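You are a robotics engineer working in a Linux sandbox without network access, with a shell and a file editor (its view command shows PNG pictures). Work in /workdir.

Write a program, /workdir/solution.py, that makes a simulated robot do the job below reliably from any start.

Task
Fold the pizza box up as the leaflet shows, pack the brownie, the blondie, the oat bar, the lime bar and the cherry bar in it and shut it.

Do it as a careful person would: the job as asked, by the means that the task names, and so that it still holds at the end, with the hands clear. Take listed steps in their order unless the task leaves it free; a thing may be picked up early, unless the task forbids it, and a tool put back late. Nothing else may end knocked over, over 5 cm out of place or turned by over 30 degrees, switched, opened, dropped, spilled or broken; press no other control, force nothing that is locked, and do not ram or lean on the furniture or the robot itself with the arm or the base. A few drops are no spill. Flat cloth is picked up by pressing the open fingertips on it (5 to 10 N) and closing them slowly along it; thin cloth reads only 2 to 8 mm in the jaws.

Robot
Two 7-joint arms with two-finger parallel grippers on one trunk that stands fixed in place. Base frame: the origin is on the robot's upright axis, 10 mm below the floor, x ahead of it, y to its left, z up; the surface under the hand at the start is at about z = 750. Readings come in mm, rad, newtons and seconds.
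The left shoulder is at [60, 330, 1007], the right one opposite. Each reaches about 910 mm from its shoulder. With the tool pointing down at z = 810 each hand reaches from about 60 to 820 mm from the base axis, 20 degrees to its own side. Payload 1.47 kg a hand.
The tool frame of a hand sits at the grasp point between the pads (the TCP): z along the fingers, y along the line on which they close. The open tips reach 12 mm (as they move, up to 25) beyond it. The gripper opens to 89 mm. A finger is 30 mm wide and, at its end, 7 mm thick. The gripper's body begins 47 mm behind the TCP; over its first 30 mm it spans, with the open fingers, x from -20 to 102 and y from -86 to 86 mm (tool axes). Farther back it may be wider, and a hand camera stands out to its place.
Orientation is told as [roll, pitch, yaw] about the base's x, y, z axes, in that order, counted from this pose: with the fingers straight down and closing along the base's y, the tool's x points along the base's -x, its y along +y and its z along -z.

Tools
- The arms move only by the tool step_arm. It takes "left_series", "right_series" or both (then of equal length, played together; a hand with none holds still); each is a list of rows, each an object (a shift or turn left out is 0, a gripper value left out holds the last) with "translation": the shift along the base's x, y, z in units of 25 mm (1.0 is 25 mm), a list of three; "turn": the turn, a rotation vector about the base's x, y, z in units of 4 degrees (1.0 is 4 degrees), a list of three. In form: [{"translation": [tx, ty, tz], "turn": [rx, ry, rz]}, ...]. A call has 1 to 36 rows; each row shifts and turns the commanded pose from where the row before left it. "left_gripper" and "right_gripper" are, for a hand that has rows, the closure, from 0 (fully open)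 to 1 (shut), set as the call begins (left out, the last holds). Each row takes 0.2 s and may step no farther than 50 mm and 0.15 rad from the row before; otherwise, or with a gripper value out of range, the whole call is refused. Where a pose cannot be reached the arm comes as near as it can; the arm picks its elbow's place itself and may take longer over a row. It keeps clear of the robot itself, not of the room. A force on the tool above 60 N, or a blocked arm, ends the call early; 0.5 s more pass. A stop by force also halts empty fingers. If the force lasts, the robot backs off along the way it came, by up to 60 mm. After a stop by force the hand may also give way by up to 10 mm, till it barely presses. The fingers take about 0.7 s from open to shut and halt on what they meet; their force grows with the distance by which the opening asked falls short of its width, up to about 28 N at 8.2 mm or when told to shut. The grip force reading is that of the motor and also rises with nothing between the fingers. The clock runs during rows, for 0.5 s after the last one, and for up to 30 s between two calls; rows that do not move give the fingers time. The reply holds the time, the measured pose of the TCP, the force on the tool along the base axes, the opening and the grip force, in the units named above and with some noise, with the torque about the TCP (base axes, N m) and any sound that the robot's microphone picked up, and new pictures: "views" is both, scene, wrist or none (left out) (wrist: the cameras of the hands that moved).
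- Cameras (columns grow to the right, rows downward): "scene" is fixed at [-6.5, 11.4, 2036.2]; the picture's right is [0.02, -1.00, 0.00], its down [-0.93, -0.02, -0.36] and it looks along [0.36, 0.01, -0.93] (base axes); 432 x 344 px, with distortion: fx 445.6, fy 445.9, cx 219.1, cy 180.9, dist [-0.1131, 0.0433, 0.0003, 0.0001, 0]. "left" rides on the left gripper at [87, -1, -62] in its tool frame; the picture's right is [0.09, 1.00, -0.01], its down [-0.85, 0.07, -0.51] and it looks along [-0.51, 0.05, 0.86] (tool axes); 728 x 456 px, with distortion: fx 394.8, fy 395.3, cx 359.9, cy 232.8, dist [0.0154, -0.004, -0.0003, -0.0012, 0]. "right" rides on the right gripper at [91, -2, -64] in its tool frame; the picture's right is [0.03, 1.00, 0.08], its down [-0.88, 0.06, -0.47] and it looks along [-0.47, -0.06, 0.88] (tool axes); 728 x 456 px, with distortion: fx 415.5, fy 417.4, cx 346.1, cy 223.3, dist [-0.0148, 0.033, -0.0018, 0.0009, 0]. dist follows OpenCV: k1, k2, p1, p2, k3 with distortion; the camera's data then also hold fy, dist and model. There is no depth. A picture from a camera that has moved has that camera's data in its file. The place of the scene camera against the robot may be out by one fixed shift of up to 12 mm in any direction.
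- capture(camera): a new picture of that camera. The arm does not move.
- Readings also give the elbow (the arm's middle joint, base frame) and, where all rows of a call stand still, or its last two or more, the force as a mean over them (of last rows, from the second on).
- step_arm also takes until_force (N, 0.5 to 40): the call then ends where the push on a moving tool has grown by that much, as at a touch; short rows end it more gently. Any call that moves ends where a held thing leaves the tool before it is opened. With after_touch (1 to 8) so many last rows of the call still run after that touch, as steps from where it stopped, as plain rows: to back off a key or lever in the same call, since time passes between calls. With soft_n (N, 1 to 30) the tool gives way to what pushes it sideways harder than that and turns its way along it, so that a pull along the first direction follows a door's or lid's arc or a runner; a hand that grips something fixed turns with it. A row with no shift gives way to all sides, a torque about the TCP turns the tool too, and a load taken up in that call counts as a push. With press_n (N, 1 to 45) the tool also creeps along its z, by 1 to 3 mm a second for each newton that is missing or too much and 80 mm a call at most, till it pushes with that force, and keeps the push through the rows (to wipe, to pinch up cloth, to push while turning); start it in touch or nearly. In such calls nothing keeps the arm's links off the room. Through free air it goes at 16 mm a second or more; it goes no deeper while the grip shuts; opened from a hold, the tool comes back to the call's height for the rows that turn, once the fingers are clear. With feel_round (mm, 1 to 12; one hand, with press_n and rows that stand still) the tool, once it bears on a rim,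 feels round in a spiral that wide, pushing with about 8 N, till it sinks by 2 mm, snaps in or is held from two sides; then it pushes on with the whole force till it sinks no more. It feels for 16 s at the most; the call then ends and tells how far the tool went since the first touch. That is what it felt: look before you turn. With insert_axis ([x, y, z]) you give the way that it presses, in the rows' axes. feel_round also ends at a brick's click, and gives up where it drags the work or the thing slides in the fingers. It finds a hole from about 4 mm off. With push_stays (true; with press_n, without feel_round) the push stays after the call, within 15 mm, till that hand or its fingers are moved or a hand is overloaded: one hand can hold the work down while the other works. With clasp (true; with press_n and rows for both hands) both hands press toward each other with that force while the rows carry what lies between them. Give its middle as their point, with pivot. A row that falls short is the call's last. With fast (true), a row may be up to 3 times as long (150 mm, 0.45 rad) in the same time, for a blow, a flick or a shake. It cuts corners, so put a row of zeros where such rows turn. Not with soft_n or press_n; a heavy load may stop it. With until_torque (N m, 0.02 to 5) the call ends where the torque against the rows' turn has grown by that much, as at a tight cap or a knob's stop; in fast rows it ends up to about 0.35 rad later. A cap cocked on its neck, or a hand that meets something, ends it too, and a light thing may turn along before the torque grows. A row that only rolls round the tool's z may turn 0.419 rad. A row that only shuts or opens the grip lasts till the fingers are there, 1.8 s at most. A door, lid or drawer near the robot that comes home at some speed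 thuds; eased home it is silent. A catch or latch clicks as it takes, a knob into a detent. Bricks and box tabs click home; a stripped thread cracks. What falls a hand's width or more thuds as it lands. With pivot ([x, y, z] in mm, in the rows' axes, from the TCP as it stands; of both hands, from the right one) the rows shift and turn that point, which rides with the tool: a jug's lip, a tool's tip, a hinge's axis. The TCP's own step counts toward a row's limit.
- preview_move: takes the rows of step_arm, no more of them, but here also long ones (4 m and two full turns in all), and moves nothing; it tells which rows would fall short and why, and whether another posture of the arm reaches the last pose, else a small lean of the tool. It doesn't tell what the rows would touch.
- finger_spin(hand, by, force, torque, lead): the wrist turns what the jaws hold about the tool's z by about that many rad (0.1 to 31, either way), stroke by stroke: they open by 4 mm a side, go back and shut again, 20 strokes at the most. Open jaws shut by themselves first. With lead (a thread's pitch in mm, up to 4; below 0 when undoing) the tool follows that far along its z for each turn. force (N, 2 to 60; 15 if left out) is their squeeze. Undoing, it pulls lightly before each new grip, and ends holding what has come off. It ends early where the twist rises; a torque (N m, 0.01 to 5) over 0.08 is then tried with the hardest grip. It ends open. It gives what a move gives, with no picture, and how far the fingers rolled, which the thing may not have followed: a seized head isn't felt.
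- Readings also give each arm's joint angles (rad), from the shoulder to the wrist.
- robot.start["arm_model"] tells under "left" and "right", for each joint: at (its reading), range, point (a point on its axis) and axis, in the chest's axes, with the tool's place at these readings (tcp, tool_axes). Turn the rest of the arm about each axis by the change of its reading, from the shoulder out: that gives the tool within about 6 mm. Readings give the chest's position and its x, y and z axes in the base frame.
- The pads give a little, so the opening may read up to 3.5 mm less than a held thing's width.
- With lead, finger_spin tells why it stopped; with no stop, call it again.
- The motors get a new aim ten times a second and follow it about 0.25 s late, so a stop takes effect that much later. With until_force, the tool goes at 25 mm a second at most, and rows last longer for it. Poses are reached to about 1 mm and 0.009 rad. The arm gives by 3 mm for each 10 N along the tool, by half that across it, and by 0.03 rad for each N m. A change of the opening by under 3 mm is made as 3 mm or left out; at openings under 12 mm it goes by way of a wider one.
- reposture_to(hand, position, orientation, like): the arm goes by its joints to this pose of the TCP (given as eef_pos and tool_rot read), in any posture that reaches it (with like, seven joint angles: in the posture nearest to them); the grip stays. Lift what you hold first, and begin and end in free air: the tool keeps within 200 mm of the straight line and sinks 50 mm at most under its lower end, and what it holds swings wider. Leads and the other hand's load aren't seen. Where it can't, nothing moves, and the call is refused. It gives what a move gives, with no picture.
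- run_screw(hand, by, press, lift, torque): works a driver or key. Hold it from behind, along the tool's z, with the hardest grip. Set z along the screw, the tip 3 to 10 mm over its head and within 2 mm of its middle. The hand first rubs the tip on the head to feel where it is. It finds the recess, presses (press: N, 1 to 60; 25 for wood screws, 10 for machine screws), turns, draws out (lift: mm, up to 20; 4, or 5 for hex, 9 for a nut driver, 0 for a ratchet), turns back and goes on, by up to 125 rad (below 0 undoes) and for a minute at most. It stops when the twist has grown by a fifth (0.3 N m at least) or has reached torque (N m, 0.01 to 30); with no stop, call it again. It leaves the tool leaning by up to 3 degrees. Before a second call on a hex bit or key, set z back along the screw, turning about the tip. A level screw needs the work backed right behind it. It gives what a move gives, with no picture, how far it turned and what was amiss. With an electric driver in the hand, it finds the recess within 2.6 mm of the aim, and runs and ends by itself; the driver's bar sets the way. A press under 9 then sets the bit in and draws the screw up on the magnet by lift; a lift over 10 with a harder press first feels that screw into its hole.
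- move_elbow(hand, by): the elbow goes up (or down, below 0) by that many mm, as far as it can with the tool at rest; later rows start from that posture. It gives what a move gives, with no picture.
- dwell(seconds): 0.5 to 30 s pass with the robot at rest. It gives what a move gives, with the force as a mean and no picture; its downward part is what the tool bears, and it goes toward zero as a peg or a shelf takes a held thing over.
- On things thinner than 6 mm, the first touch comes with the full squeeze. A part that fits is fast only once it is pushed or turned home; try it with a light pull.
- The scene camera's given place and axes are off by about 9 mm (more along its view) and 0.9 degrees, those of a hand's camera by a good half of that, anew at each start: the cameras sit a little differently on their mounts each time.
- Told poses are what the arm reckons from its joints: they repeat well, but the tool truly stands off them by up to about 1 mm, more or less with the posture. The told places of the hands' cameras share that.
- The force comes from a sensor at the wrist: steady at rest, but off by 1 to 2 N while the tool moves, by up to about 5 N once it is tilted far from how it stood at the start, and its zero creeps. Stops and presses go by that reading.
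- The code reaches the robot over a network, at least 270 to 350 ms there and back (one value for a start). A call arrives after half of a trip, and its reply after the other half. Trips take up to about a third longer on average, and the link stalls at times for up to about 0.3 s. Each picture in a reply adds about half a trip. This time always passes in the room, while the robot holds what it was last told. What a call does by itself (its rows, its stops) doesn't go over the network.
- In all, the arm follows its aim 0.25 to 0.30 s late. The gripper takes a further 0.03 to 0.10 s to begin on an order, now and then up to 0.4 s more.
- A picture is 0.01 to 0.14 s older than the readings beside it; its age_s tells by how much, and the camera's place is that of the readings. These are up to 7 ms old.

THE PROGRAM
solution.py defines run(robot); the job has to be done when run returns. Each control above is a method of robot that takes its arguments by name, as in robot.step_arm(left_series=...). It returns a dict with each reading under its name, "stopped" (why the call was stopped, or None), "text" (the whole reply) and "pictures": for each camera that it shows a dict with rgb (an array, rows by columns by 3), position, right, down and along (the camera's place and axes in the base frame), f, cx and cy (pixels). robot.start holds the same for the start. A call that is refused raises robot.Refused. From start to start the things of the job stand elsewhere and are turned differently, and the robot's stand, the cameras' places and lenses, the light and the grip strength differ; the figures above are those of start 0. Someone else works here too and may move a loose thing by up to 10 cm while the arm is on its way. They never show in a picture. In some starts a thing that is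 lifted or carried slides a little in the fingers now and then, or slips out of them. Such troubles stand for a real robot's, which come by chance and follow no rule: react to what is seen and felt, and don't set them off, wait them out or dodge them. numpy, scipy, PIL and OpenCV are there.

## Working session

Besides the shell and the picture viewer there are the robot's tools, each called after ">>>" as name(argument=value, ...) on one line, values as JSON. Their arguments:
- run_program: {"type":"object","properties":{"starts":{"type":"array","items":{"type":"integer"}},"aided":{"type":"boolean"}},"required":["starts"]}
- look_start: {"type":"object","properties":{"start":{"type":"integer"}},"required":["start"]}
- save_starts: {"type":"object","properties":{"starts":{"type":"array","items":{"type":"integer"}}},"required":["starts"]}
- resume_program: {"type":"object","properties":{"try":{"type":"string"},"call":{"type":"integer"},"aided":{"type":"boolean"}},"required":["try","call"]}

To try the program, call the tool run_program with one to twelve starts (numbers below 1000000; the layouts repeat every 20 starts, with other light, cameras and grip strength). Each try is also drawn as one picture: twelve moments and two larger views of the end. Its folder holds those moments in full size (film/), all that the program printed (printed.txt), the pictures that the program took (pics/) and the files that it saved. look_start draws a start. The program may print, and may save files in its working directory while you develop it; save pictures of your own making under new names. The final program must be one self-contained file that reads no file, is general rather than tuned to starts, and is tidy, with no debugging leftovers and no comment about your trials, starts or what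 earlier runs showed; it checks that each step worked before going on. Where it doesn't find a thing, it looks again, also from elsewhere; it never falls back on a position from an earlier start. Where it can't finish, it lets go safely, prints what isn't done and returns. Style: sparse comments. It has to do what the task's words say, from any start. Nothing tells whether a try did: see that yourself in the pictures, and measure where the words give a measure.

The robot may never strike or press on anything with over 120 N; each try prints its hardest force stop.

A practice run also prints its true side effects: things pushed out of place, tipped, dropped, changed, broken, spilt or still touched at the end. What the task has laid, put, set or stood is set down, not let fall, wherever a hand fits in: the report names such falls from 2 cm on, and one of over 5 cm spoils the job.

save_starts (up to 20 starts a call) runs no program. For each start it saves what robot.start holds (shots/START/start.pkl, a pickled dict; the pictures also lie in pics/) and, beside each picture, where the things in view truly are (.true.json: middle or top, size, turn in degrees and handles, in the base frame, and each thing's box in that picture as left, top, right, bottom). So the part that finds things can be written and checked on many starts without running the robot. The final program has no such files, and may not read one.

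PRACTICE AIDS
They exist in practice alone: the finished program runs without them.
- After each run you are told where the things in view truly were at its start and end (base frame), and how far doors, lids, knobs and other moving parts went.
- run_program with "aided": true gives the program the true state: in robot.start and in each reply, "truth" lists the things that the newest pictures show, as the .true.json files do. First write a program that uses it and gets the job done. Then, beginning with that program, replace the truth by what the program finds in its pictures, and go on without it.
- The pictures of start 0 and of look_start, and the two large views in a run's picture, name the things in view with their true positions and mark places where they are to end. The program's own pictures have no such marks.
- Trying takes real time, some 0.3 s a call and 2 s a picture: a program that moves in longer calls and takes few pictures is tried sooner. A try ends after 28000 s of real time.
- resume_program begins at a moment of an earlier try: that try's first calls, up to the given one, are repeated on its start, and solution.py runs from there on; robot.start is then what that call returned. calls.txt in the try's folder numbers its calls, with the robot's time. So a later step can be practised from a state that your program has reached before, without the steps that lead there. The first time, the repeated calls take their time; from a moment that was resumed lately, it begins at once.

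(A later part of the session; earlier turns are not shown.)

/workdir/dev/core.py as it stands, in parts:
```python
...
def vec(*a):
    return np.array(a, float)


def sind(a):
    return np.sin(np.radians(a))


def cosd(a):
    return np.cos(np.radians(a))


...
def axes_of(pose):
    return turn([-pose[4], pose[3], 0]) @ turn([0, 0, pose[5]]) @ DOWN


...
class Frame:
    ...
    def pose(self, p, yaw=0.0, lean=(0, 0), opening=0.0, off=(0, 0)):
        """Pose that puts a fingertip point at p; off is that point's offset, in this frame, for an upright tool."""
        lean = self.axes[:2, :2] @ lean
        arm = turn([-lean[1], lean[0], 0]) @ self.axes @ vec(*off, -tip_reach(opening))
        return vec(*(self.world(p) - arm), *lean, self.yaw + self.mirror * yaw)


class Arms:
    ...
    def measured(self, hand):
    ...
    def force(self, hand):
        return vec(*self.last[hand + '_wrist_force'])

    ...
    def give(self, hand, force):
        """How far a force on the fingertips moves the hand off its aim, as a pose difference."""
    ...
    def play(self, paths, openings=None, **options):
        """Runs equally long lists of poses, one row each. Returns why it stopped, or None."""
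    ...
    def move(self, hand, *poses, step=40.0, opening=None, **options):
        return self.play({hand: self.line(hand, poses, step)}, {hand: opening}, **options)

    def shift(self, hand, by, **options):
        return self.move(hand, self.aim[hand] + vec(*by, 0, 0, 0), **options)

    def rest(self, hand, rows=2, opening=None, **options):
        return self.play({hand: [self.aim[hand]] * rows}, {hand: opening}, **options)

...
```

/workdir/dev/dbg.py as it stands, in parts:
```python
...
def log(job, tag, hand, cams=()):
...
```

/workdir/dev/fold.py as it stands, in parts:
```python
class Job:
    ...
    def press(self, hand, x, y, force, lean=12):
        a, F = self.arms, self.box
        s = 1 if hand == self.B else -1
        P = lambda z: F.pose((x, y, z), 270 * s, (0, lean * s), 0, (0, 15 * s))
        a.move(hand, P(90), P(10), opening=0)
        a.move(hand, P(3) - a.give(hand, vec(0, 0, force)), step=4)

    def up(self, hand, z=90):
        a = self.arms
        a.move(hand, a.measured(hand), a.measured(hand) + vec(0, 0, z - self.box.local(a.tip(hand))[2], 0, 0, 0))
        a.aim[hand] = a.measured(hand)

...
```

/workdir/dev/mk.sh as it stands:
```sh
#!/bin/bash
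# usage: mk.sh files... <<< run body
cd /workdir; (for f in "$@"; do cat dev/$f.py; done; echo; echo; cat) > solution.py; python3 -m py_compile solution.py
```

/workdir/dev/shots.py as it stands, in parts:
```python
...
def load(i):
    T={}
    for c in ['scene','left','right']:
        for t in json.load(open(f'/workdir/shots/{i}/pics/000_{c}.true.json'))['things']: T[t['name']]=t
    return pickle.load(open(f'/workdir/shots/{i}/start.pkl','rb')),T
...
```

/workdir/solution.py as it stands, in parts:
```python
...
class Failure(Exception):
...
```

```bash
cd /workdir && dev/mk.sh core dbg fold <<'EOF'
def run(robot):
    j = Job(robot, 733); a = j.arms; A, B = j.A, j.B; F = j.box
    P = lambda y, z, lean=0: F.pose((0, y, z), 270, (0, lean), 0, (0, -15))
    j.up(B); a.move(B, P(358, 90)); j.press(A, 0, 270, 42, 12)
    a.move(B, P(358, 8)); a.aim[B] = a.measured(B)
    a.move(B, P(356, -1, -2))
    def arc(t, n, down=0):
        f = 4 * min(1, t / 9); L = 39
        return P(313 + L * cosd(t) + 1.5 * sind(t), 1.5 + L * sind(t) - 1.5 * cosd(t), -2) - a.give(B, F.axes @ vec(0, (n * cosd(t) + f * sind(t)), n * sind(t) - f * cosd(t) + down))
    a.move(B, arc(0, 0, 3), arc(0, 8, 3), arc(0, 15, 3), arc(0, 22, 2)); log(j, 'load', B, ['scene'])
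    for ts in ((0, 8, 16), (24, 32), (40, 48)):
        a.move(B, *[arc(t, 22) for t in ts], views='wrist'); log(j, 'arc', B)
    a.move(B, arc(48, 8), P(350, 24), P(360, 14), P(359, 4, 8), step=8, views='wrist'); log(j, 'under', B)
    j.up(A); j.press(A, 0, -20, 20, 4)
    for ts in ((1, 3, 6), (10, 15, 20), (30, 40), (50, 60, 70), (80, 90, 100)):
        a.move(B, *[P(91.5 + 250 * cosd(t), 238 * sind(t), min(8 + 2 * t, 22)) for t in ts], step=15); log(j, 't%d' % ts[-1], B, ['scene'])
    robot.dwell(seconds=2)
    a.move(B, *[P(91.5 + 250 * cosd(t), 238 * sind(t), 22) for t in (85, 70, 55, 45)], P(330, 170, 10), P(330, 280, 10), step=25); log(j, 'free', B, ['scene'])
EOF
```

```text
(no output)
```

>>> resume_program(try="052_start6", call=87, aided=true)

```text
start 6: the program ran to its end; ended at 242 s after 31 calls; force stops 0; side effects: bake box is still touched; picture: runs/056_start6/film.png
truly, at the start (base frame, mm): pizza box middle [460.0, -27.0, 734.0], turned 0.0 degrees; brownie middle [668.0, -16.0, 755.0], turned -3.0 degrees; pizza box inside top [460.0, -25.0, 736.0], turned 0.0 degrees; blondie middle [692.0, -168.0, 755.0], turned 16.0 degrees; oat bar middle [666.0, 146.0, 755.0], turned 142.0 degrees; lime bar middle [681.0, 62.0, 756.0], turned 172.0 degrees; cherry bar middle [694.0, -77.0, 756.0], turned 20.0 degrees; pizza box right lid wing middle [563.0, 202.0, 734.0], turned to 0.0 degrees (shut 90.0, open 0.0); pizza box lid middle [462.0, 199.0, 734.0], turned to 0.0 degrees (shut 90.0, open 0.0); pizza box right back ear middle [572.0, 87.0, 734.0], turned to 0.0 degrees (shut 90.0, open 0.0); pizza box back wall middle [461.0, 89.0, 734.0], turned to -0.0 degrees (shut 90.0, open 0.0); pizza box lid flap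 middle [463.0, 305.0, 734.0], turned to 0.0 degrees (shut 90.0, open 0.0); pizza box left lid wing middle [362.0, 203.0, 734.0], turned to 0.0 degrees (shut 90.0, open 0.0); pizza box inner wall middle [459.0, -197.0, 734.0], turned to 0.0 degrees (shut 90.0, open 0.0); pizza box left back ear middle [351.0, 89.0, 734.0], turned to 0.0 degrees (shut 90.0, open 0.0); pizza box wall top middle [459.0, -170.0, 734.0], turned to -0.0 degrees (shut 90.0, open 0.0)
truly, at the end (base frame, mm): pizza box middle [465.0, -33.0, 734.0], turned 0.0 degrees; brownie middle [668.0, -16.0, 755.0], turned -3.0 degrees; pizza box inside top [465.0, -31.0, 736.0], turned 0.0 degrees; blondie middle [692.0, -168.0, 755.0], turned 16.0 degrees; oat bar middle [666.0, 146.0, 755.0], turned 142.0 degrees; lime bar middle [681.0, 62.0, 756.0], turned 172.0 degrees; cherry bar middle [694.0, -77.0, 756.0], turned 20.0 degrees; pizza box inner wall middle [465.0, -117.0, 758.0], turned to 86.3 degrees (shut 90.0, open 0.0); pizza box left side middle [379.0, -32.0, 758.0], turned to 91.5 degrees (shut 90.0, open 0.0); pizza box right side middle [551.0, -33.0, 758.0], turned to 91.5 degrees (shut 90.0, open 0.0); pizza box wall top middle [465.0, -121.0, 782.0], turned to 92.8 degrees (shut 90.0, open 0.0); pizza box front wall middle [465.0, -125.0, 758.0], turned to 89.4 degrees (shut 90.0, open 0.0); pizza box left back ear middle [407.0, 53.0, 757.0], turned to 95.4 degrees (shut 90.0, open 0.0); pizza box right back ear middle [525.0, 53.0, 757.0], turned to 95.1 degrees (shut 90.0, open 0.0); pizza box back wall middle [466.0, 83.0, 734.0], turned to 0.0 degrees (shut 90.0, open 0.0); marble slab middle [678.0, -3.0, 738.0], turned -87.0 degrees
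truly, parts that move: pizza box right lid wing turns from 90 (shut) to 0 (open) degrees: 0 at the start, 0 to 0.1 on the way, 0.1 at the end; pizza box lid turns from 90 (shut) to 0 (open) degrees: 0 at the start, 0 to 0 on the way, -0 at the end; pizza box right back ear turns from 90 (shut) to 0 (open) degrees: 0 at the start, 0 to 95.1 on the way, 95.1 at the end; pizza box back wall turns from 90 (shut) to 0 (open) degrees: -0 at the start, -0 to -0 on the way, 0 at the end; pizza box lid flap turns from 90 (shut) to 0 (open) degrees: 0 at the start, 0 to 0.2 on the way, 0.2 at the end; pizza box left lid wing turns from 90 (shut) to 0 (open) degrees: 0 at the start, 0 to 0.1 on the way, 0.1 at the end; pizza box inner wall turns from 90 (shut) to 0 (open) degrees: 0 at the start, 0 to 86.3 on the way, 86.3 at the end; pizza box left back ear turns from 90 (shut) to 0 (open) degrees: 0 at the start, 0 to 95.4 on the way, 95.4 at the end
!! STOP stopped in row 14 (right hand): the arm was blocked; the commanded pose is now the measured one {'right': (array([ 457.8,  238.5,  720.5,    1.9,   -9. , -270.7]), array([ 468.9,  251.9,  762.5,    0.1,  -10.9, -270.5]), array([-0.3, -0.5,  2.3]))} ['time_s: 198.0', 'stops so far: 1', 'stopped in row 14 (right hand): the arm was blocked; the commanded pose is now the measured one']
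load t=202 [  0.8 363.6   1.5] F [ 3.2 20.9  0.1] o0.0 oth [ -3.8 -14.6   6.5] Ls=91.5 Rs=91.5 Lbe=95.4 Rbe=95.1 box [ 0.5 -4.2] 0.1 
arc t=204 [ -1.8 360.6   8.2] F [  5.5  18.6 -10.2] o0.0 oth [ -4.5 -18.2  10.2] Ls=91.5 Rs=91.5 Lbe=95.4 Rbe=95.1 box [ 0.5 -5.6] 0.1 
arc t=206 [ -4.6 359.3  14.6] F [  5.5  21.8 -11.6] o0.0 oth [ -5.5 -21.4  11.7] Ls=91.5 Rs=91.5 Lbe=95.4 Rbe=95.1 box [ 0.5 -5.6] 0.1 
arc t=207 [ -6.4 356.7  19.5] F [  6.3  25.3 -14. ] o0.0 oth [ -6.1 -24.8  13.9] Ls=91.5 Rs=91.5 Lbe=95.4 Rbe=95.1 box [ 0.5 -5.6] 0.1 
under t=211 [ -0.2 373.9   3.1] F [-0.1  0.5  0.1] o0.0 oth [-0.1 -0.6  2.8] Ls=91.5 Rs=91.5 Lbe=95.4 Rbe=95.1 box [ 0.5 -5.6] 0.1 
t6 t=221 [ -0.8 354.7  21.1] F [-0.5  0.7  0. ] o0.0 oth [-3.  -1.7 20.1] Ls=91.5 Rs=91.5 Lbe=95.4 Rbe=95.1 fw=89.4 wt=92.8 iw=86.3 box [ 0.4 -5.5] 0.1 
t20 t=224 [ -0.2 340.9  77.3] F [-0.7  0.6 -0.1] o0.0 oth [-2.7 -1.4 19.8] Ls=91.5 Rs=91.5 Lbe=95.4 Rbe=95.1 fw=89.4 wt=92.8 iw=86.3 box [ 0.4 -5.5] 0.1 
t40 t=227 [ -0.4 298.1 147.6] F [-0.5  0.8 -0.2] o0.0 oth [-2.6 -1.5 19.5] Ls=91.5 Rs=91.5 Lbe=95.4 Rbe=95.1 fw=89.4 wt=92.8 iw=86.3 box [ 0.4 -5.5] 0.1 
t70 t=230 [ -0.4 191.9 218.6] F [-0.4  0.3  0.2] o0.0 oth [-2.8 -1.2 20. ] Ls=91.5 Rs=91.5 Lbe=95.4 Rbe=95.1 fw=89.4 wt=92.8 iw=86.3 box [ 0.4 -5.5] 0.1 
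t100 t=233 [  0.1  62.2 229.2] F [-0.5  0.6 -0.1] o0.0 oth [-2.2 -1.  18.8] Ls=91.5 Rs=91.5 Lbe=95.4 Rbe=95.1 fw=89.4 wt=92.8 iw=86.3 box [ 0.4 -5.5] 0.1 
free t=241 [  0.  345.3 277.2] F [-0.   0.7 -0.4] o0.0 oth [-2.6 -1.3 19.8] Ls=91.5 Rs=91.5 Lbe=95.4 Rbe=95.1 fw=89.4 wt=92.8 iw=86.3 box [ 0.8 -5.3] 0.2
```

```bash
cd /workdir && python3 -c "
import pickle,numpy as np
s=pickle.load(open('shots/6/start.pkl','rb'))
m=s['arm_model']
for h in ('left','right'):
    print(h)
    for k,v in m[h].items(): print(k,np.round(v,2).tolist())
print(s['text'][:1500])
"; grep -h "stopped in\|blocked\|clear of" runs/0*/printed.txt | cut -c1-50,150-520 | head -8
```

```text
left
at [0.12, 0.05, 0.21, 1.94, -0.01, 1.15, -2.81]
range [[-3.05, 3.05], [-2.02, 2.06], [-3.05, 3.05], [-0.05, 3.16], [-3.05, 3.05], [-1.66, 3.11], [-3.05, 3.05]]
point [[60.0, 330.0, 0.0], [60.0, 330.0, 0.0], [75.4, 328.2, 292.6], [125.1, 311.5, 289.9], [451.3, 201.7, 220.3], [451.3, 201.7, 220.3], [523.5, 177.3, 123.4]]
axis [[0.0, 0.0, -1.0], [0.12, 0.99, 0.0], [-0.05, 0.01, -1.0], [0.32, 0.95, -0.01], [-0.86, 0.29, 0.41], [0.32, 0.95, 0.0], [-0.0, -0.0, 1.0]]
stopped in row 2 (left hand): the arm was blocked 
touch 0 right pos [ 479.7 -289.3  745.2] cmd [ 479he tool changed by as much as was asked; the commanded pose now lies on the row's line, as far along as the tool got"] {}
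touch 0.5 right pos [ 480.2 -290.1  756.4] cmd [ 4the tool changed by as much as was asked; the commanded pose now lies on the row's line, as far along as the tool got"] {}
touch 1 right pos [ 480.1 -290.2  757.1] cmd [ 480he tool changed by as much as was asked; the commanded pose now lies on the row's line, as far along as the tool got"] {}
touch x 10 right pos [ 479.9 -290.1  757.6] cmd [ n the tool changed by as much as was asked; the commanded pose now lies on the row's line, as far along as the tool got"] {}
touch x 20 right pos [ 479.7 -290.2  757.2] cmd [ n the tool changed by as much as was asked; the commanded pose now lies on the row's line, as far along as the tool got"] {}
touch x 35 right pos [ 480.7 -289.2  755.5] cmd [ he tool changed by as much as was asked; the commanded pose now lies on the row's line, as far along as the tool got"] {}
touch x 50 right pos [ 479.7 -290.7  753.3] cmd [ he tool changed by as much as was asked; the commanded pose now lies on the row's line, as far along as the tool got"] {}Traceback (most recent call last):
  File "<string>", line 7, in <module>
    for k,v in m[h].items(): print(k,np.round(v,2).tolist())
                                     ~~~~~~~~^^^^^
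    return _wrapfunc(a, 'round', decimals=decimals, out=out)
    return _wrapit(obj, method, *args, **kwds)
    result = getattr(arr, method)(*args, **kwds)
numpy._core._exceptions._UFuncOutputCastingError: Cannot cast ufunc 'multiply' output from dtype('float64') to dtype('bool') with casting rule 'same_kind'
```

```bash
cd /workdir && python3 -c "
import pickle,numpy as np
s=pickle.load(open('shots/6/start.pkl','rb'))
m=s['arm_model']
for k,v in m['right'].items(): print(k,v)
print(list(s.keys()))
"; python3 - <<'EOF'
import json,glob,numpy as np
for n in range(20):
    T={}
    for c in ('scene','left','right'):
        d=json.load(open(f'/workdir/shots/{n}/pics/000_{c}.true.json'))
        for t in (d if isinstance(d,list) else d['things']): T[t['name']]=t
    b=T.get('pizza box');s=T.get('marble slab')
    oth=[(k,[round(x) for x in t.get('centre',t.get('top'))[:2]]) for k,t in T.items() if not k.startswith(('pizza','marble','brownie','blondie','oat','lime','cherry'))]
    print(n,b and (b['centre'],b['yaw']),s and (s['centre'],s['yaw'],s['size'][:2]),oth)
EOF
```

```text
at [1.62734, -0.55851, -1.24896, 1.96803, -0.53564, 1.39609, -2.60752]
range [[-3.05433, 3.05433], [-2.02458, 2.05949], [-3.05433, 3.05433], [-0.05236, 3.15905], [-3.05433, 3.05433], [-1.65806, 3.10669], [-3.05433, 3.05433]]
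point [[60.0, -330.0, 0.0], [60.0, -330.0, 0.0], [68.8, -485.0, 248.5], [117.7, -468.1, 257.3], [438.2, -324.7, 263.5], [438.2, -324.7, 263.5], [503.6, -286.0, 166.5]]
axis [[0.0, 0.0, 1.0], [-0.9984, -0.0565, 0.0], [0.0299, -0.529, 0.8481], [-0.3613, 0.7854, 0.5027], [0.8479, 0.501, -0.1735], [-0.5087, 0.8609, 0.0], [0.0003, 0.0001, -1.0]]
slides [False, False, False, False, False, False, False]
tcp [503.7, -286.0, 16.7]
tool_axes [[-1.0, 0.0004, -0.0003], [0.0004, 1.0, 0.0001], [0.0003, 0.0001, -1.0]]
['stopped', 'text', 'time_s', 'left_eef_pos', 'left_tool_rot', 'left_wrist_force', 'left_torque', 'left_opening', 'left_grasp_force', 'left_joint angles', 'left_elbow', 'right_eef_pos', 'right_tool_rot', 'right_wrist_force', 'right_torque', 'right_opening', 'right_grasp_force', 'right_joint angles', 'right_elbow', 'chest position', 'chest axes', 'pictures', 'arm_model']
0 ([399.0, 26.0, 751.0], 6.0) ([603.0, -119.0, 756.0], -91.0, [405.0, 79.0]) []
1 ([460.0, -171.0, 744.0], 29.0) None []
2 ([469.0, -78.0, 736.0], 33.0) None []
3 ([453.0, 86.0, 738.0], -15.0) None []
4 ([467.0, -139.0, 741.0], 6.0) None []
5 ([408.0, -58.0, 739.0], 2.0) None []
6 ([460.0, -27.0, 734.0], 0.0) None []
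7 ([508.0, -131.0, 734.0], 8.0) None []
8 ([389.0, 18.0, 747.0], 9.0) None []
9 ([427.0, -192.0, 750.0], 19.0) None []
10 ([452.0, 169.0, 745.0], -22.0) ([698.0, -13.0, 750.0], 91.0, [440.0, 76.0]) [('pulp strainer', [502, -400]), ('spouted juice bowl', [685, -465])]
11 ([351.0, -15.0, 740.0], -5.0) None []
12 ([392.0, -59.0, 735.0], 177.0) None []
13 ([380.0, -63.0, 732.0], -5.0) None []
14 ([407.0, -77.0, 748.0], -2.0) None []
15 ([476.0, -203.0, 741.0], 11.0) None []
16 ([428.0, 35.0, 744.0], 19.0) None []
17 ([600.0, -281.0, 736.0], 10.0) ([730.0, 69.0, 740.0], -74.0, [443.0, 74.0]) []
18 ([444.0, 9.0, 741.0], 3.0) None [('drip dish', [413, -613]), ('juicer base', [459, -752]), ('pulp strainer', [371, -444])]
19 ([533.0, -1.0, 732.0], -1.0) None []
```

View /workdir/v/scenes0.png

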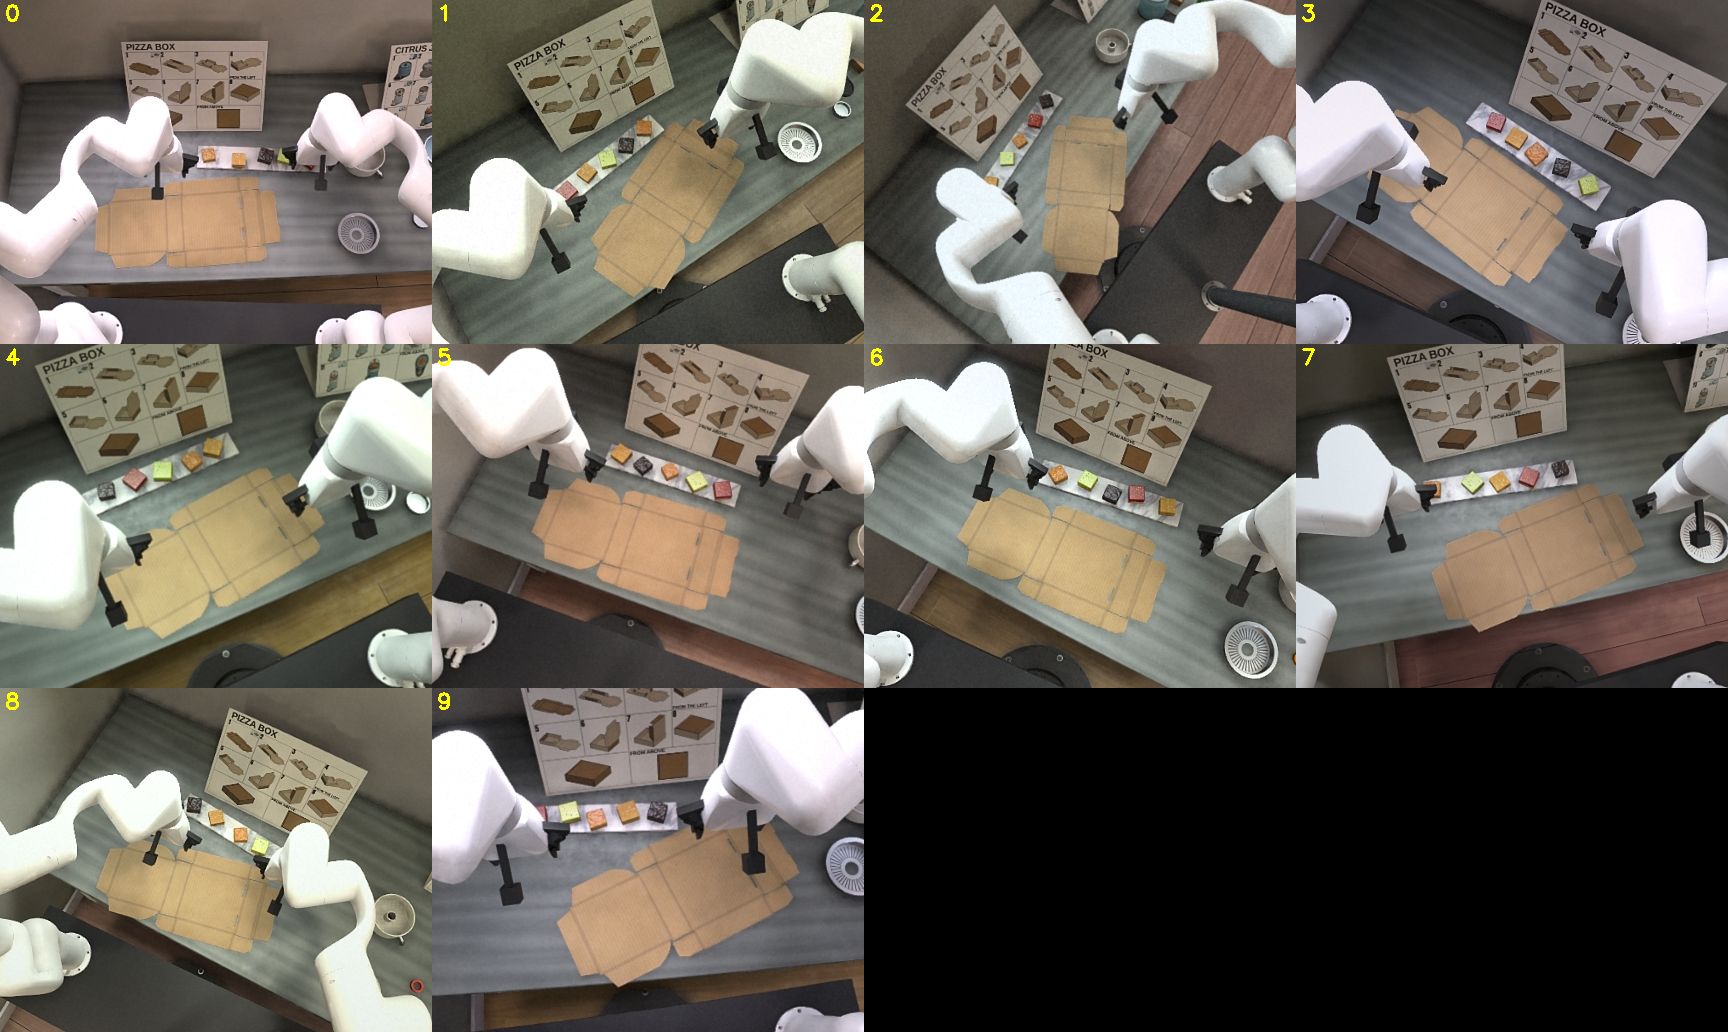

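```bash
cd /workdir; sed -n '/^def run/,$p' runs/056_start6/solution.py | sed 's/j.press(A, 0, 270, 42, 12)/j.press(A, 0, 195, 42, 12)/' | dev/mk.sh core dbg fold
```

```text
(no output)
```

>>> resume_program(try="052_start6", call=87, aided=true)

```text
start 6: the program ran to its end; ended at 239 s after 31 calls; force stops 0; side effects: bake box is still touched; picture: runs/057_start6/film.png
truly, at the start (base frame, mm): pizza box middle [460.0, -27.0, 734.0], turned 0.0 degrees; brownie middle [668.0, -16.0, 755.0], turned -3.0 degrees; pizza box inside top [460.0, -25.0, 736.0], turned 0.0 degrees; blondie middle [692.0, -168.0, 755.0], turned 16.0 degrees; oat bar middle [666.0, 146.0, 755.0], turned 142.0 degrees; lime bar middle [681.0, 62.0, 756.0], turned 172.0 degrees; cherry bar middle [694.0, -77.0, 756.0], turned 20.0 degrees; pizza box right lid wing middle [563.0, 202.0, 734.0], turned to 0.0 degrees (shut 90.0, open 0.0); pizza box lid middle [462.0, 199.0, 734.0], turned to 0.0 degrees (shut 90.0, open 0.0); pizza box right back ear middle [572.0, 87.0, 734.0], turned to 0.0 degrees (shut 90.0, open 0.0); pizza box back wall middle [461.0, 89.0, 734.0], turned to -0.0 degrees (shut 90.0, open 0.0); pizza box lid flap middle [463.0, 305.0, 734.0], turned to 0.0 degrees (shut 90.0, open 0.0); pizza box left lid wing middle [362.0, 203.0, 734.0], turned to 0.0 degrees (shut 90.0, open 0.0); pizza box inner wall middle [459.0, -197.0, 734.0], turned to 0.0 degrees (shut 90.0, open 0.0); pizza box left back ear middle [351.0, 89.0, 734.0], turned to 0.0 degrees (shut 90.0, open 0.0); pizza box wall top middle [459.0, -170.0, 734.0], turned to -0.0 degrees (shut 90.0, open 0.0)
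truly, at the end (base frame, mm): pizza box middle [465.0, -42.0, 734.0], turned -1.0 degrees; brownie middle [668.0, -16.0, 755.0], turned -3.0 degrees; pizza box inside top [465.0, -40.0, 736.0], turned -1.0 degrees; blondie middle [692.0, -168.0, 755.0], turned 16.0 degrees; oat bar middle [666.0, 146.0, 755.0], turned 142.0 degrees; lime bar middle [681.0, 62.0, 756.0], turned 172.0 degrees; cherry bar middle [694.0, -77.0, 756.0], turned 20.0 degrees; pizza box left side middle [379.0, -41.0, 758.0], turned to 91.5 degrees (shut 90.0, open 0.0); pizza box right side middle [551.0, -42.0, 758.0], turned to 91.5 degrees (shut 90.0, open 0.0); pizza box inner wall middle [464.0, -126.0, 758.0], turned to 86.3 degrees (shut 90.0, open 0.0); pizza box left back ear middle [407.0, 45.0, 757.0], turned to 95.3 degrees (shut 90.0, open 0.0); pizza box wall top middle [464.0, -130.0, 782.0], turned to 92.8 degrees (shut 90.0, open 0.0); pizza box right back ear middle [525.0, 44.0, 757.0], turned to 95.0 degrees (shut 90.0, open 0.0); pizza box back wall middle [466.0, 74.0, 734.0], turned to 0.0 degrees (shut 90.0, open 0.0); marble slab middle [678.0, -3.0, 738.0], turned -87.0 degrees; pizza box lid middle [467.0, 185.0, 734.0], turned to -0.0 degrees (shut 90.0, open 0.0)
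truly, parts that move: pizza box right lid wing turns from 90 (shut) to 0 (open) degrees: 0 at the start, 0 to 0.1 on the way, 0.1 at the end; pizza box lid turns from 90 (shut) to 0 (open) degrees: 0 at the start, 0 to 0 on the way, -0 at the end; pizza box right back ear turns from 90 (shut) to 0 (open) degrees: 0 at the start, 0 to 95.1 on the way, 95 at the end; pizza box back wall turns from 90 (shut) to 0 (open) degrees: -0 at the start, -0 to -0 on the way, 0 at the end; pizza box lid flap turns from 90 (shut) to 0 (open) degrees: 0 at the start, 0 to 1.4 on the way, 1.4 at the end; pizza box left lid wing turns from 90 (shut) to 0 (open) degrees: 0 at the start, 0 to 0.1 on the way, 0.1 at the end; pizza box inner wall turns from 90 (shut) to 0 (open) degrees: 0 at the start, 0 to 86.3 on the way, 86.3 at the end; pizza box left back ear turns from 90 (shut) to 0 (open) degrees: 0 at the start, 0 to 95.4 on the way, 95.3 at the end
!! STOP stopped in row 12 (right hand): the arm was blocked; the commanded pose is now the measured one {'right': (array([ 455.5,  164.7,  725.6,    1.8,   -9.3, -270.6]), array([ 465.9,  176.3,  762.3,   -0. ,  -10.6, -270.8]), array([ 0.2, -0.3,  1.9]))} ['time_s: 197.2', 'stops so far: 1', 'stopped in row 12 (right hand): the arm was blocked; the commanded pose is now the measured one']
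load t=202 [ -0.1 354.3   0.1] F [-0.3  3.2  1.2] o0.0 oth [-0.1  0.1  3.3] Ls=91.5 Rs=91.5 Lbe=95.3 Rbe=95.0 box [  0.2 -13.2] 0.1 
arc t=204 [  0.7 350.7  10.5] F [0.7 0.6 0. ] o0.0 oth [0.2 0.2 2.8] Ls=91.5 Rs=91.5 Lbe=95.3 Rbe=95.0 fl=1.4 box [  0.1 -14.6] 0.0 
arc t=205 [ -1.9 348.7  17.7] F [ 0.4  0.6 -0.1] o0.0 oth [-0.2 -0.4  3.2] Ls=91.5 Rs=91.5 Lbe=95.3 Rbe=95.0 fl=1.4 box [  0.1 -14.6] 0.0 
arc t=206 [ -3.7 344.2  23.9] F [0.3 0.5 0.2] o0.0 oth [-0.2 -0.   3.3] Ls=91.5 Rs=91.5 Lbe=95.3 Rbe=95.0 fl=1.4 box [  0.1 -14.6] 0.0 
under t=209 [  0.2 373.3   2. ] F [0.2 0.6 0.2] o0.0 oth [-0.6 -0.4  3.3] Ls=91.5 Rs=91.5 Lbe=95.3 Rbe=95.0 fl=1.4 box [  0.1 -14.6] 0.0 
t6 t=218 [  0.8 353.   19.9] F [-0.1  0.3  0. ] o0.0 oth [-2.4 -1.  19.4] Ls=91.5 Rs=91.5 Lbe=95.3 Rbe=95.0 fw=89.4 wt=92.8 iw=86.3 fl=1.4 box [  0.2 -14.5] -0.0 
t20 t=221 [ -0.4 339.7  75.8] F [-0.5  0.6 -0.2] o0.0 oth [-3.2 -1.5 21.2] Ls=91.5 Rs=91.5 Lbe=95.3 Rbe=95.0 fw=89.4 wt=92.8 iw=86.3 fl=1.4 box [  0.2 -14.5] -0.0 
t40 t=224 [ -0.3 296.2 147. ] F [-0.6  0.5  0. ] o0.0 oth [-2.7 -1.1 20.3] Ls=91.5 Rs=91.5 Lbe=95.3 Rbe=95.0 fw=89.4 wt=92.8 iw=86.3 fl=1.4 box [  0.2 -14.5] -0.0 
t70 t=227 [  0.2 190.  217.9] F [-0.2  0.7 -0.2] o0.0 oth [-2.5 -0.8 19.9] Ls=91.5 Rs=91.5 Lbe=95.3 Rbe=95.0 fw=89.4 wt=92.8 iw=86.3 box [  0.2 -14.5] 0.0 
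t100 t=230 [  0.7  61.  228.3] F [-0.5  0.6  0. ] o0.0 oth [-2.5 -0.6 20.2] Ls=91.5 Rs=91.5 Lbe=95.3 Rbe=95.0 fw=89.4 wt=92.8 iw=86.3 box [  0.2 -14.3] 0.1 
free t=238 [  0.3 343.6 276.9] F [ 0.1  1.  -0.2] o0.0 oth [-2.4 -1.2 20.2] Ls=91.5 Rs=91.5 Lbe=95.3 Rbe=95.0 fw=89.4 wt=92.8 iw=86.3 box [  0.2 -14.3] 0.1
```

```bash
cd /workdir && dev/mk.sh core dbg fold <<'EOF'
def run(robot):
    j = Job(robot, 733); a = j.arms; A, B = j.A, j.B; F = j.box
    P = lambda y, z, lean=0: F.pose((0, y, z), 270, (0, lean), 0, (0, -15))
    H = lambda z: F.pose((0, 195, z), -270, (0, -12), 0, (0, -15))
    j.up(B); a.move(B, P(370, 90))
    a.move(A, H(90), H(10))
    for f in (20, 26, 30, 34, 38, 42):
        why = a.move(A, H(3) - a.give(A, vec(0, 0, f)), step=4)
        print(f, a.force(A), (a.aim[A] - a.measured(A)), np.linalg.norm((a.aim[A] - a.measured(A))[:3]))
        if why: break
    a.move(A, H(10)); a.aim[A] = a.measured(A); a.move(A, H(3))
    g = a.give(A, vec(0, 0, 42)); z = axes_of(a.aim[A])[:, 2]
    g[:3] -= z * (g[:3] @ z)
    a.play({A: [H(3) - g * min(1, i / 6) for i in range(1, 11)]}, press_n=42, push_stays=True); print(a.last['text']); log(j, 'pn', A, ['scene'])
    a.move(B, P(370, 10)); log(j, 'Bmoved', A)
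    a.move(B, P(370, -10), until_force=3); log(j, 'Btouch', A)
    a.move(B, P(370, 40)); log(j, 'Bup', A)
    a.rest(A); log(j, 'rest', A)
    a.shift(A, (0, 0, 20)); log(j, 'up20', A)
    a.shift(A, (0, 0, 40)); log(j, 'up60', A)
EOF
```

```text
(no output)
```

>>> resume_program(try="052_start6", call=87, aided=true)

```text
start 6: the program ran to its end; ended at 217 s after 22 calls; force stops 0; side effects: none; picture: runs/058_start6/film.png
truly, at the start (base frame, mm): pizza box middle [460.0, -27.0, 734.0], turned 0.0 degrees; brownie middle [668.0, -16.0, 755.0], turned -3.0 degrees; pizza box inside top [460.0, -25.0, 736.0], turned 0.0 degrees; blondie middle [692.0, -168.0, 755.0], turned 16.0 degrees; oat bar middle [666.0, 146.0, 755.0], turned 142.0 degrees; lime bar middle [681.0, 62.0, 756.0], turned 172.0 degrees; cherry bar middle [694.0, -77.0, 756.0], turned 20.0 degrees; pizza box right lid wing middle [563.0, 202.0, 734.0], turned to 0.0 degrees (shut 90.0, open 0.0); pizza box lid middle [462.0, 199.0, 734.0], turned to 0.0 degrees (shut 90.0, open 0.0); pizza box right back ear middle [572.0, 87.0, 734.0], turned to 0.0 degrees (shut 90.0, open 0.0); pizza box back wall middle [461.0, 89.0, 734.0], turned to -0.0 degrees (shut 90.0, open 0.0); pizza box lid flap middle [463.0, 305.0, 734.0], turned to 0.0 degrees (shut 90.0, open 0.0); pizza box left lid wing middle [362.0, 203.0, 734.0], turned to 0.0 degrees (shut 90.0, open 0.0); pizza box inner wall middle [459.0, -197.0, 734.0], turned to 0.0 degrees (shut 90.0, open 0.0); pizza box left back ear middle [351.0, 89.0, 734.0], turned to 0.0 degrees (shut 90.0, open 0.0); pizza box wall top middle [459.0, -170.0, 734.0], turned to -0.0 degrees (shut 90.0, open 0.0)
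truly, at the end (base frame, mm): pizza box middle [465.0, -27.0, 734.0], turned -1.0 degrees; brownie middle [668.0, -16.0, 755.0], turned -3.0 degrees; pizza box inside top [465.0, -26.0, 736.0], turned -1.0 degrees; blondie middle [692.0, -168.0, 755.0], turned 16.0 degrees; oat bar middle [666.0, 146.0, 755.0], turned 142.0 degrees; lime bar middle [681.0, 62.0, 756.0], turned 172.0 degrees; cherry bar middle [694.0, -77.0, 756.0], turned 20.0 degrees; pizza box lid flap middle [468.0, 305.0, 734.0], turned to 0.0 degrees (shut 90.0, open 0.0); pizza box lid middle [467.0, 199.0, 734.0], turned to 0.0 degrees (shut 90.0, open 0.0); pizza box back wall middle [466.0, 88.0, 734.0], turned to -0.0 degrees (shut 90.0, open 0.0); pizza box right lid wing middle [568.0, 201.0, 734.0], turned to 0.1 degrees (shut 90.0, open 0.0); pizza box left lid wing middle [366.0, 203.0, 734.0], turned to 0.1 degrees (shut 90.0, open 0.0); pizza box right back ear middle [525.0, 58.0, 757.0], turned to 95.1 degrees (shut 90.0, open 0.0); pizza box left back ear middle [407.0, 59.0, 757.0], turned to 95.4 degrees (shut 90.0, open 0.0); pizza box right side middle [551.0, -28.0, 758.0], turned to 91.5 degrees (shut 90.0, open 0.0); pizza box left side middle [379.0, -27.0, 758.0], turned to 91.5 degrees (shut 90.0, open 0.0)
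truly, parts that move: pizza box right lid wing turns from 90 (shut) to 0 (open) degrees: 0 at the start, 0 to 0.1 on the way, 0.1 at the end; pizza box lid turns from 90 (shut) to 0 (open) degrees: 0 at the start, 0 to 0 on the way, 0 at the end; pizza box right back ear turns from 90 (shut) to 0 (open) degrees: 0 at the start, 0 to 95.1 on the way, 95.1 at the end; pizza box back wall turns from 90 (shut) to 0 (open) degrees: -0 at the start, -0 to -0 on the way, -0 at the end; pizza box lid flap turns from 90 (shut) to 0 (open) degrees: 0 at the start, 0 to 0 on the way, 0 at the end; pizza box left lid wing turns from 90 (shut) to 0 (open) degrees: 0 at the start, 0 to 0.1 on the way, 0.1 at the end; pizza box inner wall turns from 90 (shut) to 0 (open) degrees: 0 at the start, 0 to 86.3 on the way, 86.3 at the end; pizza box left back ear turns from 90 (shut) to 0 (open) degrees: 0 at the start, 0 to 95.4 on the way, 95.4 at the end
3] [ -4.5  -4.9 -16.9   0.9   0.6   0.3] 18.179092184677568
26 [-0.8  0.6 24.5] [ -6.2  -6.8 -22.    1.1   0.9   0.3] 23.821409889769214
30 [-1.7 -1.  29.9] [ -7.2  -7.9 -25.4   1.3   1.2   0.3] 27.52610650283381
34 [-0.5  0.3 32.5] [ -8.1  -9.2 -28.7   1.8   1.   -0.1] 31.218248401132012
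38 [-0.7  0.6 35.9] [ -9.2 -10.4 -32.2   1.8   1.5  -0.2] 35.079220264297575
42 [-0.2  1.8 40.4] [-10.4 -11.7 -35.6   1.9   1.3  -0.2] 38.84773190404167
!! STOP stopped in row 10 (right hand): the arm was blocked; the commanded pose is now the measured one {'right': (array([ 455.3,  157.7,  758.6,    1.8,   -9.3, -270.6]), array([ 466.5,  177. ,  762.4,   -0.2,  -11.1, -270.9]), array([ 0.1, -0.2,  2. ]))} ['time_s: 208.5', 'stops so far: 1', 'stopped in row 10 (right hand): the arm was blocked; the commanded pose is now the measured one']
time_s: 208.5
left_eef_pos: [468.7, 357.2, 846.8]
left_tool_rot: [-0.005, -0.004, -1.579]
left_wrist_force: [0.3, 0.5, -0.3]
left_mean force: [0.35, 0.4, 0.17]
left_torque: [-0.07, 0.03, -0.01]
left_opening: 0.0
left_grasp_force: 18.6
left_joint angles: [0.586, -0.007, -0.654, 2.428, -0.002, 0.724, 1.496]
left_elbow: [110.0, 334.9, 1299.9]
right_eef_pos: [466.5, 177.0, 762.4]
right_tool_rot: [0.0, -0.194, 1.555]
right_wrist_force: [0.1, -0.2, 2.0]
right_mean force: [2.92, 3.85, 41.94]
right_torque: [-0.05, 0.04, 0.01]
right_opening: 0.0
right_grasp_force: 17.8
right_joint angles: [1.117, 0.798, -0.311, 1.567, 0.531, 0.71, 2.108]
right_elbow: [182.1, -117.1, 1176.2]
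right joints allow a turn about the tool's z of: [1.047, -5.934]
chest position: [0.2, 0.1, 1007.0]
chest axes: [[1.0, 0.0, -0.0001], [0.0, 1.0, -0.0001], [0.0001, 0.0001, 1.0]]
stops so far: 1
stopped in row 10 (right hand): the arm was blocked; the commanded pose is now the measured one
pn t=208 [ -0.3 208.9   5.7] F [ 0.1 -0.2  2. ] o0.0 oth [ 0.3  0.5 -0.3] Ls=91.5 Rs=91.5 Lbe=95.4 Rbe=95.1 box [-0.1 -0.1] -0.0 ['stopped in row 10 (right hand): the arm was blocked; the commanded pose is now the measured one']
Bmoved t=210 [ -0.1 209.3   5.6] F [-0.4 -0.4  2.9] o0.0 oth [ 0.1  0.7 -0.2]   
Btouch t=212 [ -0.3 209.1   5.7] F [ 0.2 -0.3  1. ] o0.0 oth [0.7 0.5 0.7]   
Bup t=213 [  0.  209.1   5.7] F [0.1 0.  0.7] o0.0 oth [ 0.4  0.3 -0.4]   
rest t=215 [  0.  209.1   5.7] F [ 0.2 -0.2  0.6] o0.0 oth [ 0.2  0.2 -0.4]   
up20 t=216 [ -0.3 209.   24.2] F [ 0.1 -0.3 -0.3] o0.0 oth [ 0.3  0.4 -0.4]   
up60 t=217 [ -0.5 209.7  64.7] F [ 0.  -0.3 -0.2] o0.0 oth [ 0.2  0.4 -0.4]
```

```bash
cd /workdir
python3 - <<'EOF'
s=open('dev/fold.py').read()
s=s.replace("""        a.move(hand, P(3) - a.give(hand, vec(0, 0, force)), step=4)
""","""        give = a.give(hand, vec(0, 0, force))
        n = int(np.linalg.norm(give[:3]) // 20) + 1
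        for i in range(1, n + 1):
            a.move(hand, P(3) - give * i / n, step=5)
""")
open('dev/fold.py','w').write(s)
EOF
sed -n '/^def run/,$p' runs/057_start6/solution.py | dev/mk.sh core dbg fold
```

```text
(no output)
```

>>> resume_program(try="052_start6", call=87, aided=true)

```text
start 6: the program ran to its end; ended at 239 s after 33 calls; force stops 0; side effects: bake box is still touched; picture: runs/059_start6/film.png
truly, at the start (base frame, mm): pizza box middle [460.0, -27.0, 734.0], turned 0.0 degrees; brownie middle [668.0, -16.0, 755.0], turned -3.0 degrees; pizza box inside top [460.0, -25.0, 736.0], turned 0.0 degrees; blondie middle [692.0, -168.0, 755.0], turned 16.0 degrees; oat bar middle [666.0, 146.0, 755.0], turned 142.0 degrees; lime bar middle [681.0, 62.0, 756.0], turned 172.0 degrees; cherry bar middle [694.0, -77.0, 756.0], turned 20.0 degrees; pizza box right lid wing middle [563.0, 202.0, 734.0], turned to 0.0 degrees (shut 90.0, open 0.0); pizza box lid middle [462.0, 199.0, 734.0], turned to 0.0 degrees (shut 90.0, open 0.0); pizza box right back ear middle [572.0, 87.0, 734.0], turned to 0.0 degrees (shut 90.0, open 0.0); pizza box back wall middle [461.0, 89.0, 734.0], turned to -0.0 degrees (shut 90.0, open 0.0); pizza box lid flap middle [463.0, 305.0, 734.0], turned to 0.0 degrees (shut 90.0, open 0.0); pizza box left lid wing middle [362.0, 203.0, 734.0], turned to 0.0 degrees (shut 90.0, open 0.0); pizza box inner wall middle [459.0, -197.0, 734.0], turned to 0.0 degrees (shut 90.0, open 0.0); pizza box left back ear middle [351.0, 89.0, 734.0], turned to 0.0 degrees (shut 90.0, open 0.0); pizza box wall top middle [459.0, -170.0, 734.0], turned to -0.0 degrees (shut 90.0, open 0.0)
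truly, at the end (base frame, mm): pizza box middle [465.0, -41.0, 734.0], turned -1.0 degrees; brownie middle [668.0, -16.0, 755.0], turned -3.0 degrees; pizza box inside top [465.0, -39.0, 736.0], turned -1.0 degrees; blondie middle [692.0, -168.0, 755.0], turned 16.0 degrees; oat bar middle [666.0, 146.0, 755.0], turned 142.0 degrees; lime bar middle [681.0, 62.0, 756.0], turned 172.0 degrees; cherry bar middle [694.0, -77.0, 756.0], turned 20.0 degrees; pizza box left side middle [379.0, -40.0, 758.0], turned to 91.5 degrees (shut 90.0, open 0.0); pizza box right side middle [550.0, -42.0, 758.0], turned to 91.5 degrees (shut 90.0, open 0.0); pizza box inner wall middle [464.0, -126.0, 758.0], turned to 86.3 degrees (shut 90.0, open 0.0); pizza box wall top middle [464.0, -129.0, 782.0], turned to 92.8 degrees (shut 90.0, open 0.0); pizza box left back ear middle [407.0, 45.0, 757.0], turned to 95.3 degrees (shut 90.0, open 0.0); pizza box right back ear middle [525.0, 44.0, 757.0], turned to 95.0 degrees (shut 90.0, open 0.0); pizza box back wall middle [466.0, 75.0, 734.0], turned to 0.0 degrees (shut 90.0, open 0.0); marble slab middle [678.0, -3.0, 738.0], turned -87.0 degrees; pizza box lid middle [467.0, 185.0, 734.0], turned to -0.0 degrees (shut 90.0, open 0.0)
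truly, parts that move: pizza box right lid wing turns from 90 (shut) to 0 (open) degrees: 0 at the start, 0 to 0.1 on the way, 0.1 at the end; pizza box lid turns from 90 (shut) to 0 (open) degrees: 0 at the start, 0 to 0 on the way, -0 at the end; pizza box right back ear turns from 90 (shut) to 0 (open) degrees: 0 at the start, 0 to 95.1 on the way, 95 at the end; pizza box back wall turns from 90 (shut) to 0 (open) degrees: -0 at the start, -0 to -0 on the way, 0 at the end; pizza box lid flap turns from 90 (shut) to 0 (open) degrees: 0 at the start, 0 to 1.2 on the way, 1.2 at the end; pizza box left lid wing turns from 90 (shut) to 0 (open) degrees: 0 at the start, 0 to 0.1 on the way, 0.1 at the end; pizza box inner wall turns from 90 (shut) to 0 (open) degrees: 0 at the start, 0 to 86.3 on the way, 86.3 at the end; pizza box left back ear turns from 90 (shut) to 0 (open) degrees: 0 at the start, 0 to 95.4 on the way, 95.3 at the end
!! STOP stopped in row 3 (right hand): the arm was blocked; the commanded pose is now the measured one {'right': (array([ 455.5,  164.7,  725.6,    1.8,   -9.3, -270.6]), array([ 466.3,  177.2,  762.4,   -0.3,  -10.8, -270.5]), array([-0.1, -0.3,  2. ]))} ['time_s: 198.8', 'stops so far: 1', 'stopped in row 3 (right hand): the arm was blocked; the commanded pose is now the measured one']
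load t=203 [ -0.4 354.5   0.1] F [0.6 3.8 1.8] o0.0 oth [-0.1 -0.1  2.6] Ls=91.5 Rs=91.5 Lbe=95.3 Rbe=95.0 box [ -0.3 -13.4] -0.1 
arc t=205 [  0.1 350.9  11.2] F [0.3 0.3 0. ] o0.0 oth [-0.   0.2  3.4] Ls=91.5 Rs=91.5 Lbe=95.3 Rbe=95.0 fl=1.2 box [ -0.3 -13.7] -0.1 
arc t=206 [ -2.5 348.9  18.4] F [0.4 0.6 0.1] o0.0 oth [0.  0.  3.4] Ls=91.5 Rs=91.5 Lbe=95.3 Rbe=95.0 fl=1.2 box [ -0.3 -13.7] -0.1 
arc t=208 [ -4.  344.2  23.9] F [ 0.3  0.6 -0.1] o0.0 oth [0.1 0.3 3.3] Ls=91.5 Rs=91.5 Lbe=95.3 Rbe=95.0 fl=1.2 box [ -0.3 -13.7] -0.1 
under t=211 [  0.4 372.7   2. ] F [0.1 0.6 0.1] o0.0 oth [0.3 0.2 2.7] Ls=91.5 Rs=91.5 Lbe=95.3 Rbe=95.0 fl=1.2 box [ -0.3 -13.7] -0.1 
t6 t=219 [  0.  352.8  20.5] F [-0.   0.3 -0.2] o0.0 oth [-3.1 -2.1 20.2] Ls=91.5 Rs=91.5 Lbe=95.3 Rbe=95.0 fw=89.4 wt=92.8 iw=86.3 fl=1.2 box [ -0.4 -13.7] -0.1 
t20 t=221 [ -0.4 339.6  76.2] F [-0.2  0.5 -0.2] o0.0 oth [-2.6 -1.4 19.9] Ls=91.5 Rs=91.5 Lbe=95.3 Rbe=95.0 fw=89.4 wt=92.8 iw=86.3 fl=1.2 box [ -0.4 -13.7] -0.1 
t40 t=224 [ -0.1 296.8 147.6] F [-0.6  0.4 -0.2] o0.0 oth [-2.3 -1.2 19.5] Ls=91.5 Rs=91.5 Lbe=95.3 Rbe=95.0 fw=89.4 wt=92.8 iw=86.3 fl=1.2 box [ -0.3 -13.7] -0.1 
t70 t=227 [ -0.2 189.7 217.9] F [-0.4  0.5  0.3] o0.0 oth [-2.5 -1.2 19.7] Ls=91.5 Rs=91.5 Lbe=95.3 Rbe=95.0 fw=89.4 wt=92.8 iw=86.3 box [ -0.1 -13.7] -0.1 
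t100 t=231 [  0.4  60.9 228.6] F [-0.3  0.5 -0.3] o0.0 oth [-2.4 -0.9 19.5] Ls=91.5 Rs=91.5 Lbe=95.3 Rbe=95.0 fw=89.4 wt=92.8 iw=86.3 box [  0.1 -13.7] 0.0 
free t=239 [ -0.1 343.9 277. ] F [ 0.6  0.8 -0.3] o0.0 oth [-2.  -1.3 18.9] Ls=91.5 Rs=91.5 Lbe=95.3 Rbe=95.0 fw=89.4 wt=92.8 iw=86.3 box [  0.1 -13.5] 0.0
```

```bash
cd /workdir
python3 - <<'EOF'
s=open('dev/fold.py').read()
s=s.replace("""        n = int(np.linalg.norm(give[:3]) // 20) + 1
        for i in range(1, n + 1):
            a.move(hand, P(3) - give * i / n, step=5)
""","""        if a.move(hand, P(3) - give * min(1, 35 / np.linalg.norm(give[:3])), step=5): raise Failure('press')
""")
open('dev/fold.py','w').write(s)
EOF
sed -n '/^def run/,$p' runs/057_start6/solution.py | dev/mk.sh core dbg fold
```

```text
(no output)
```

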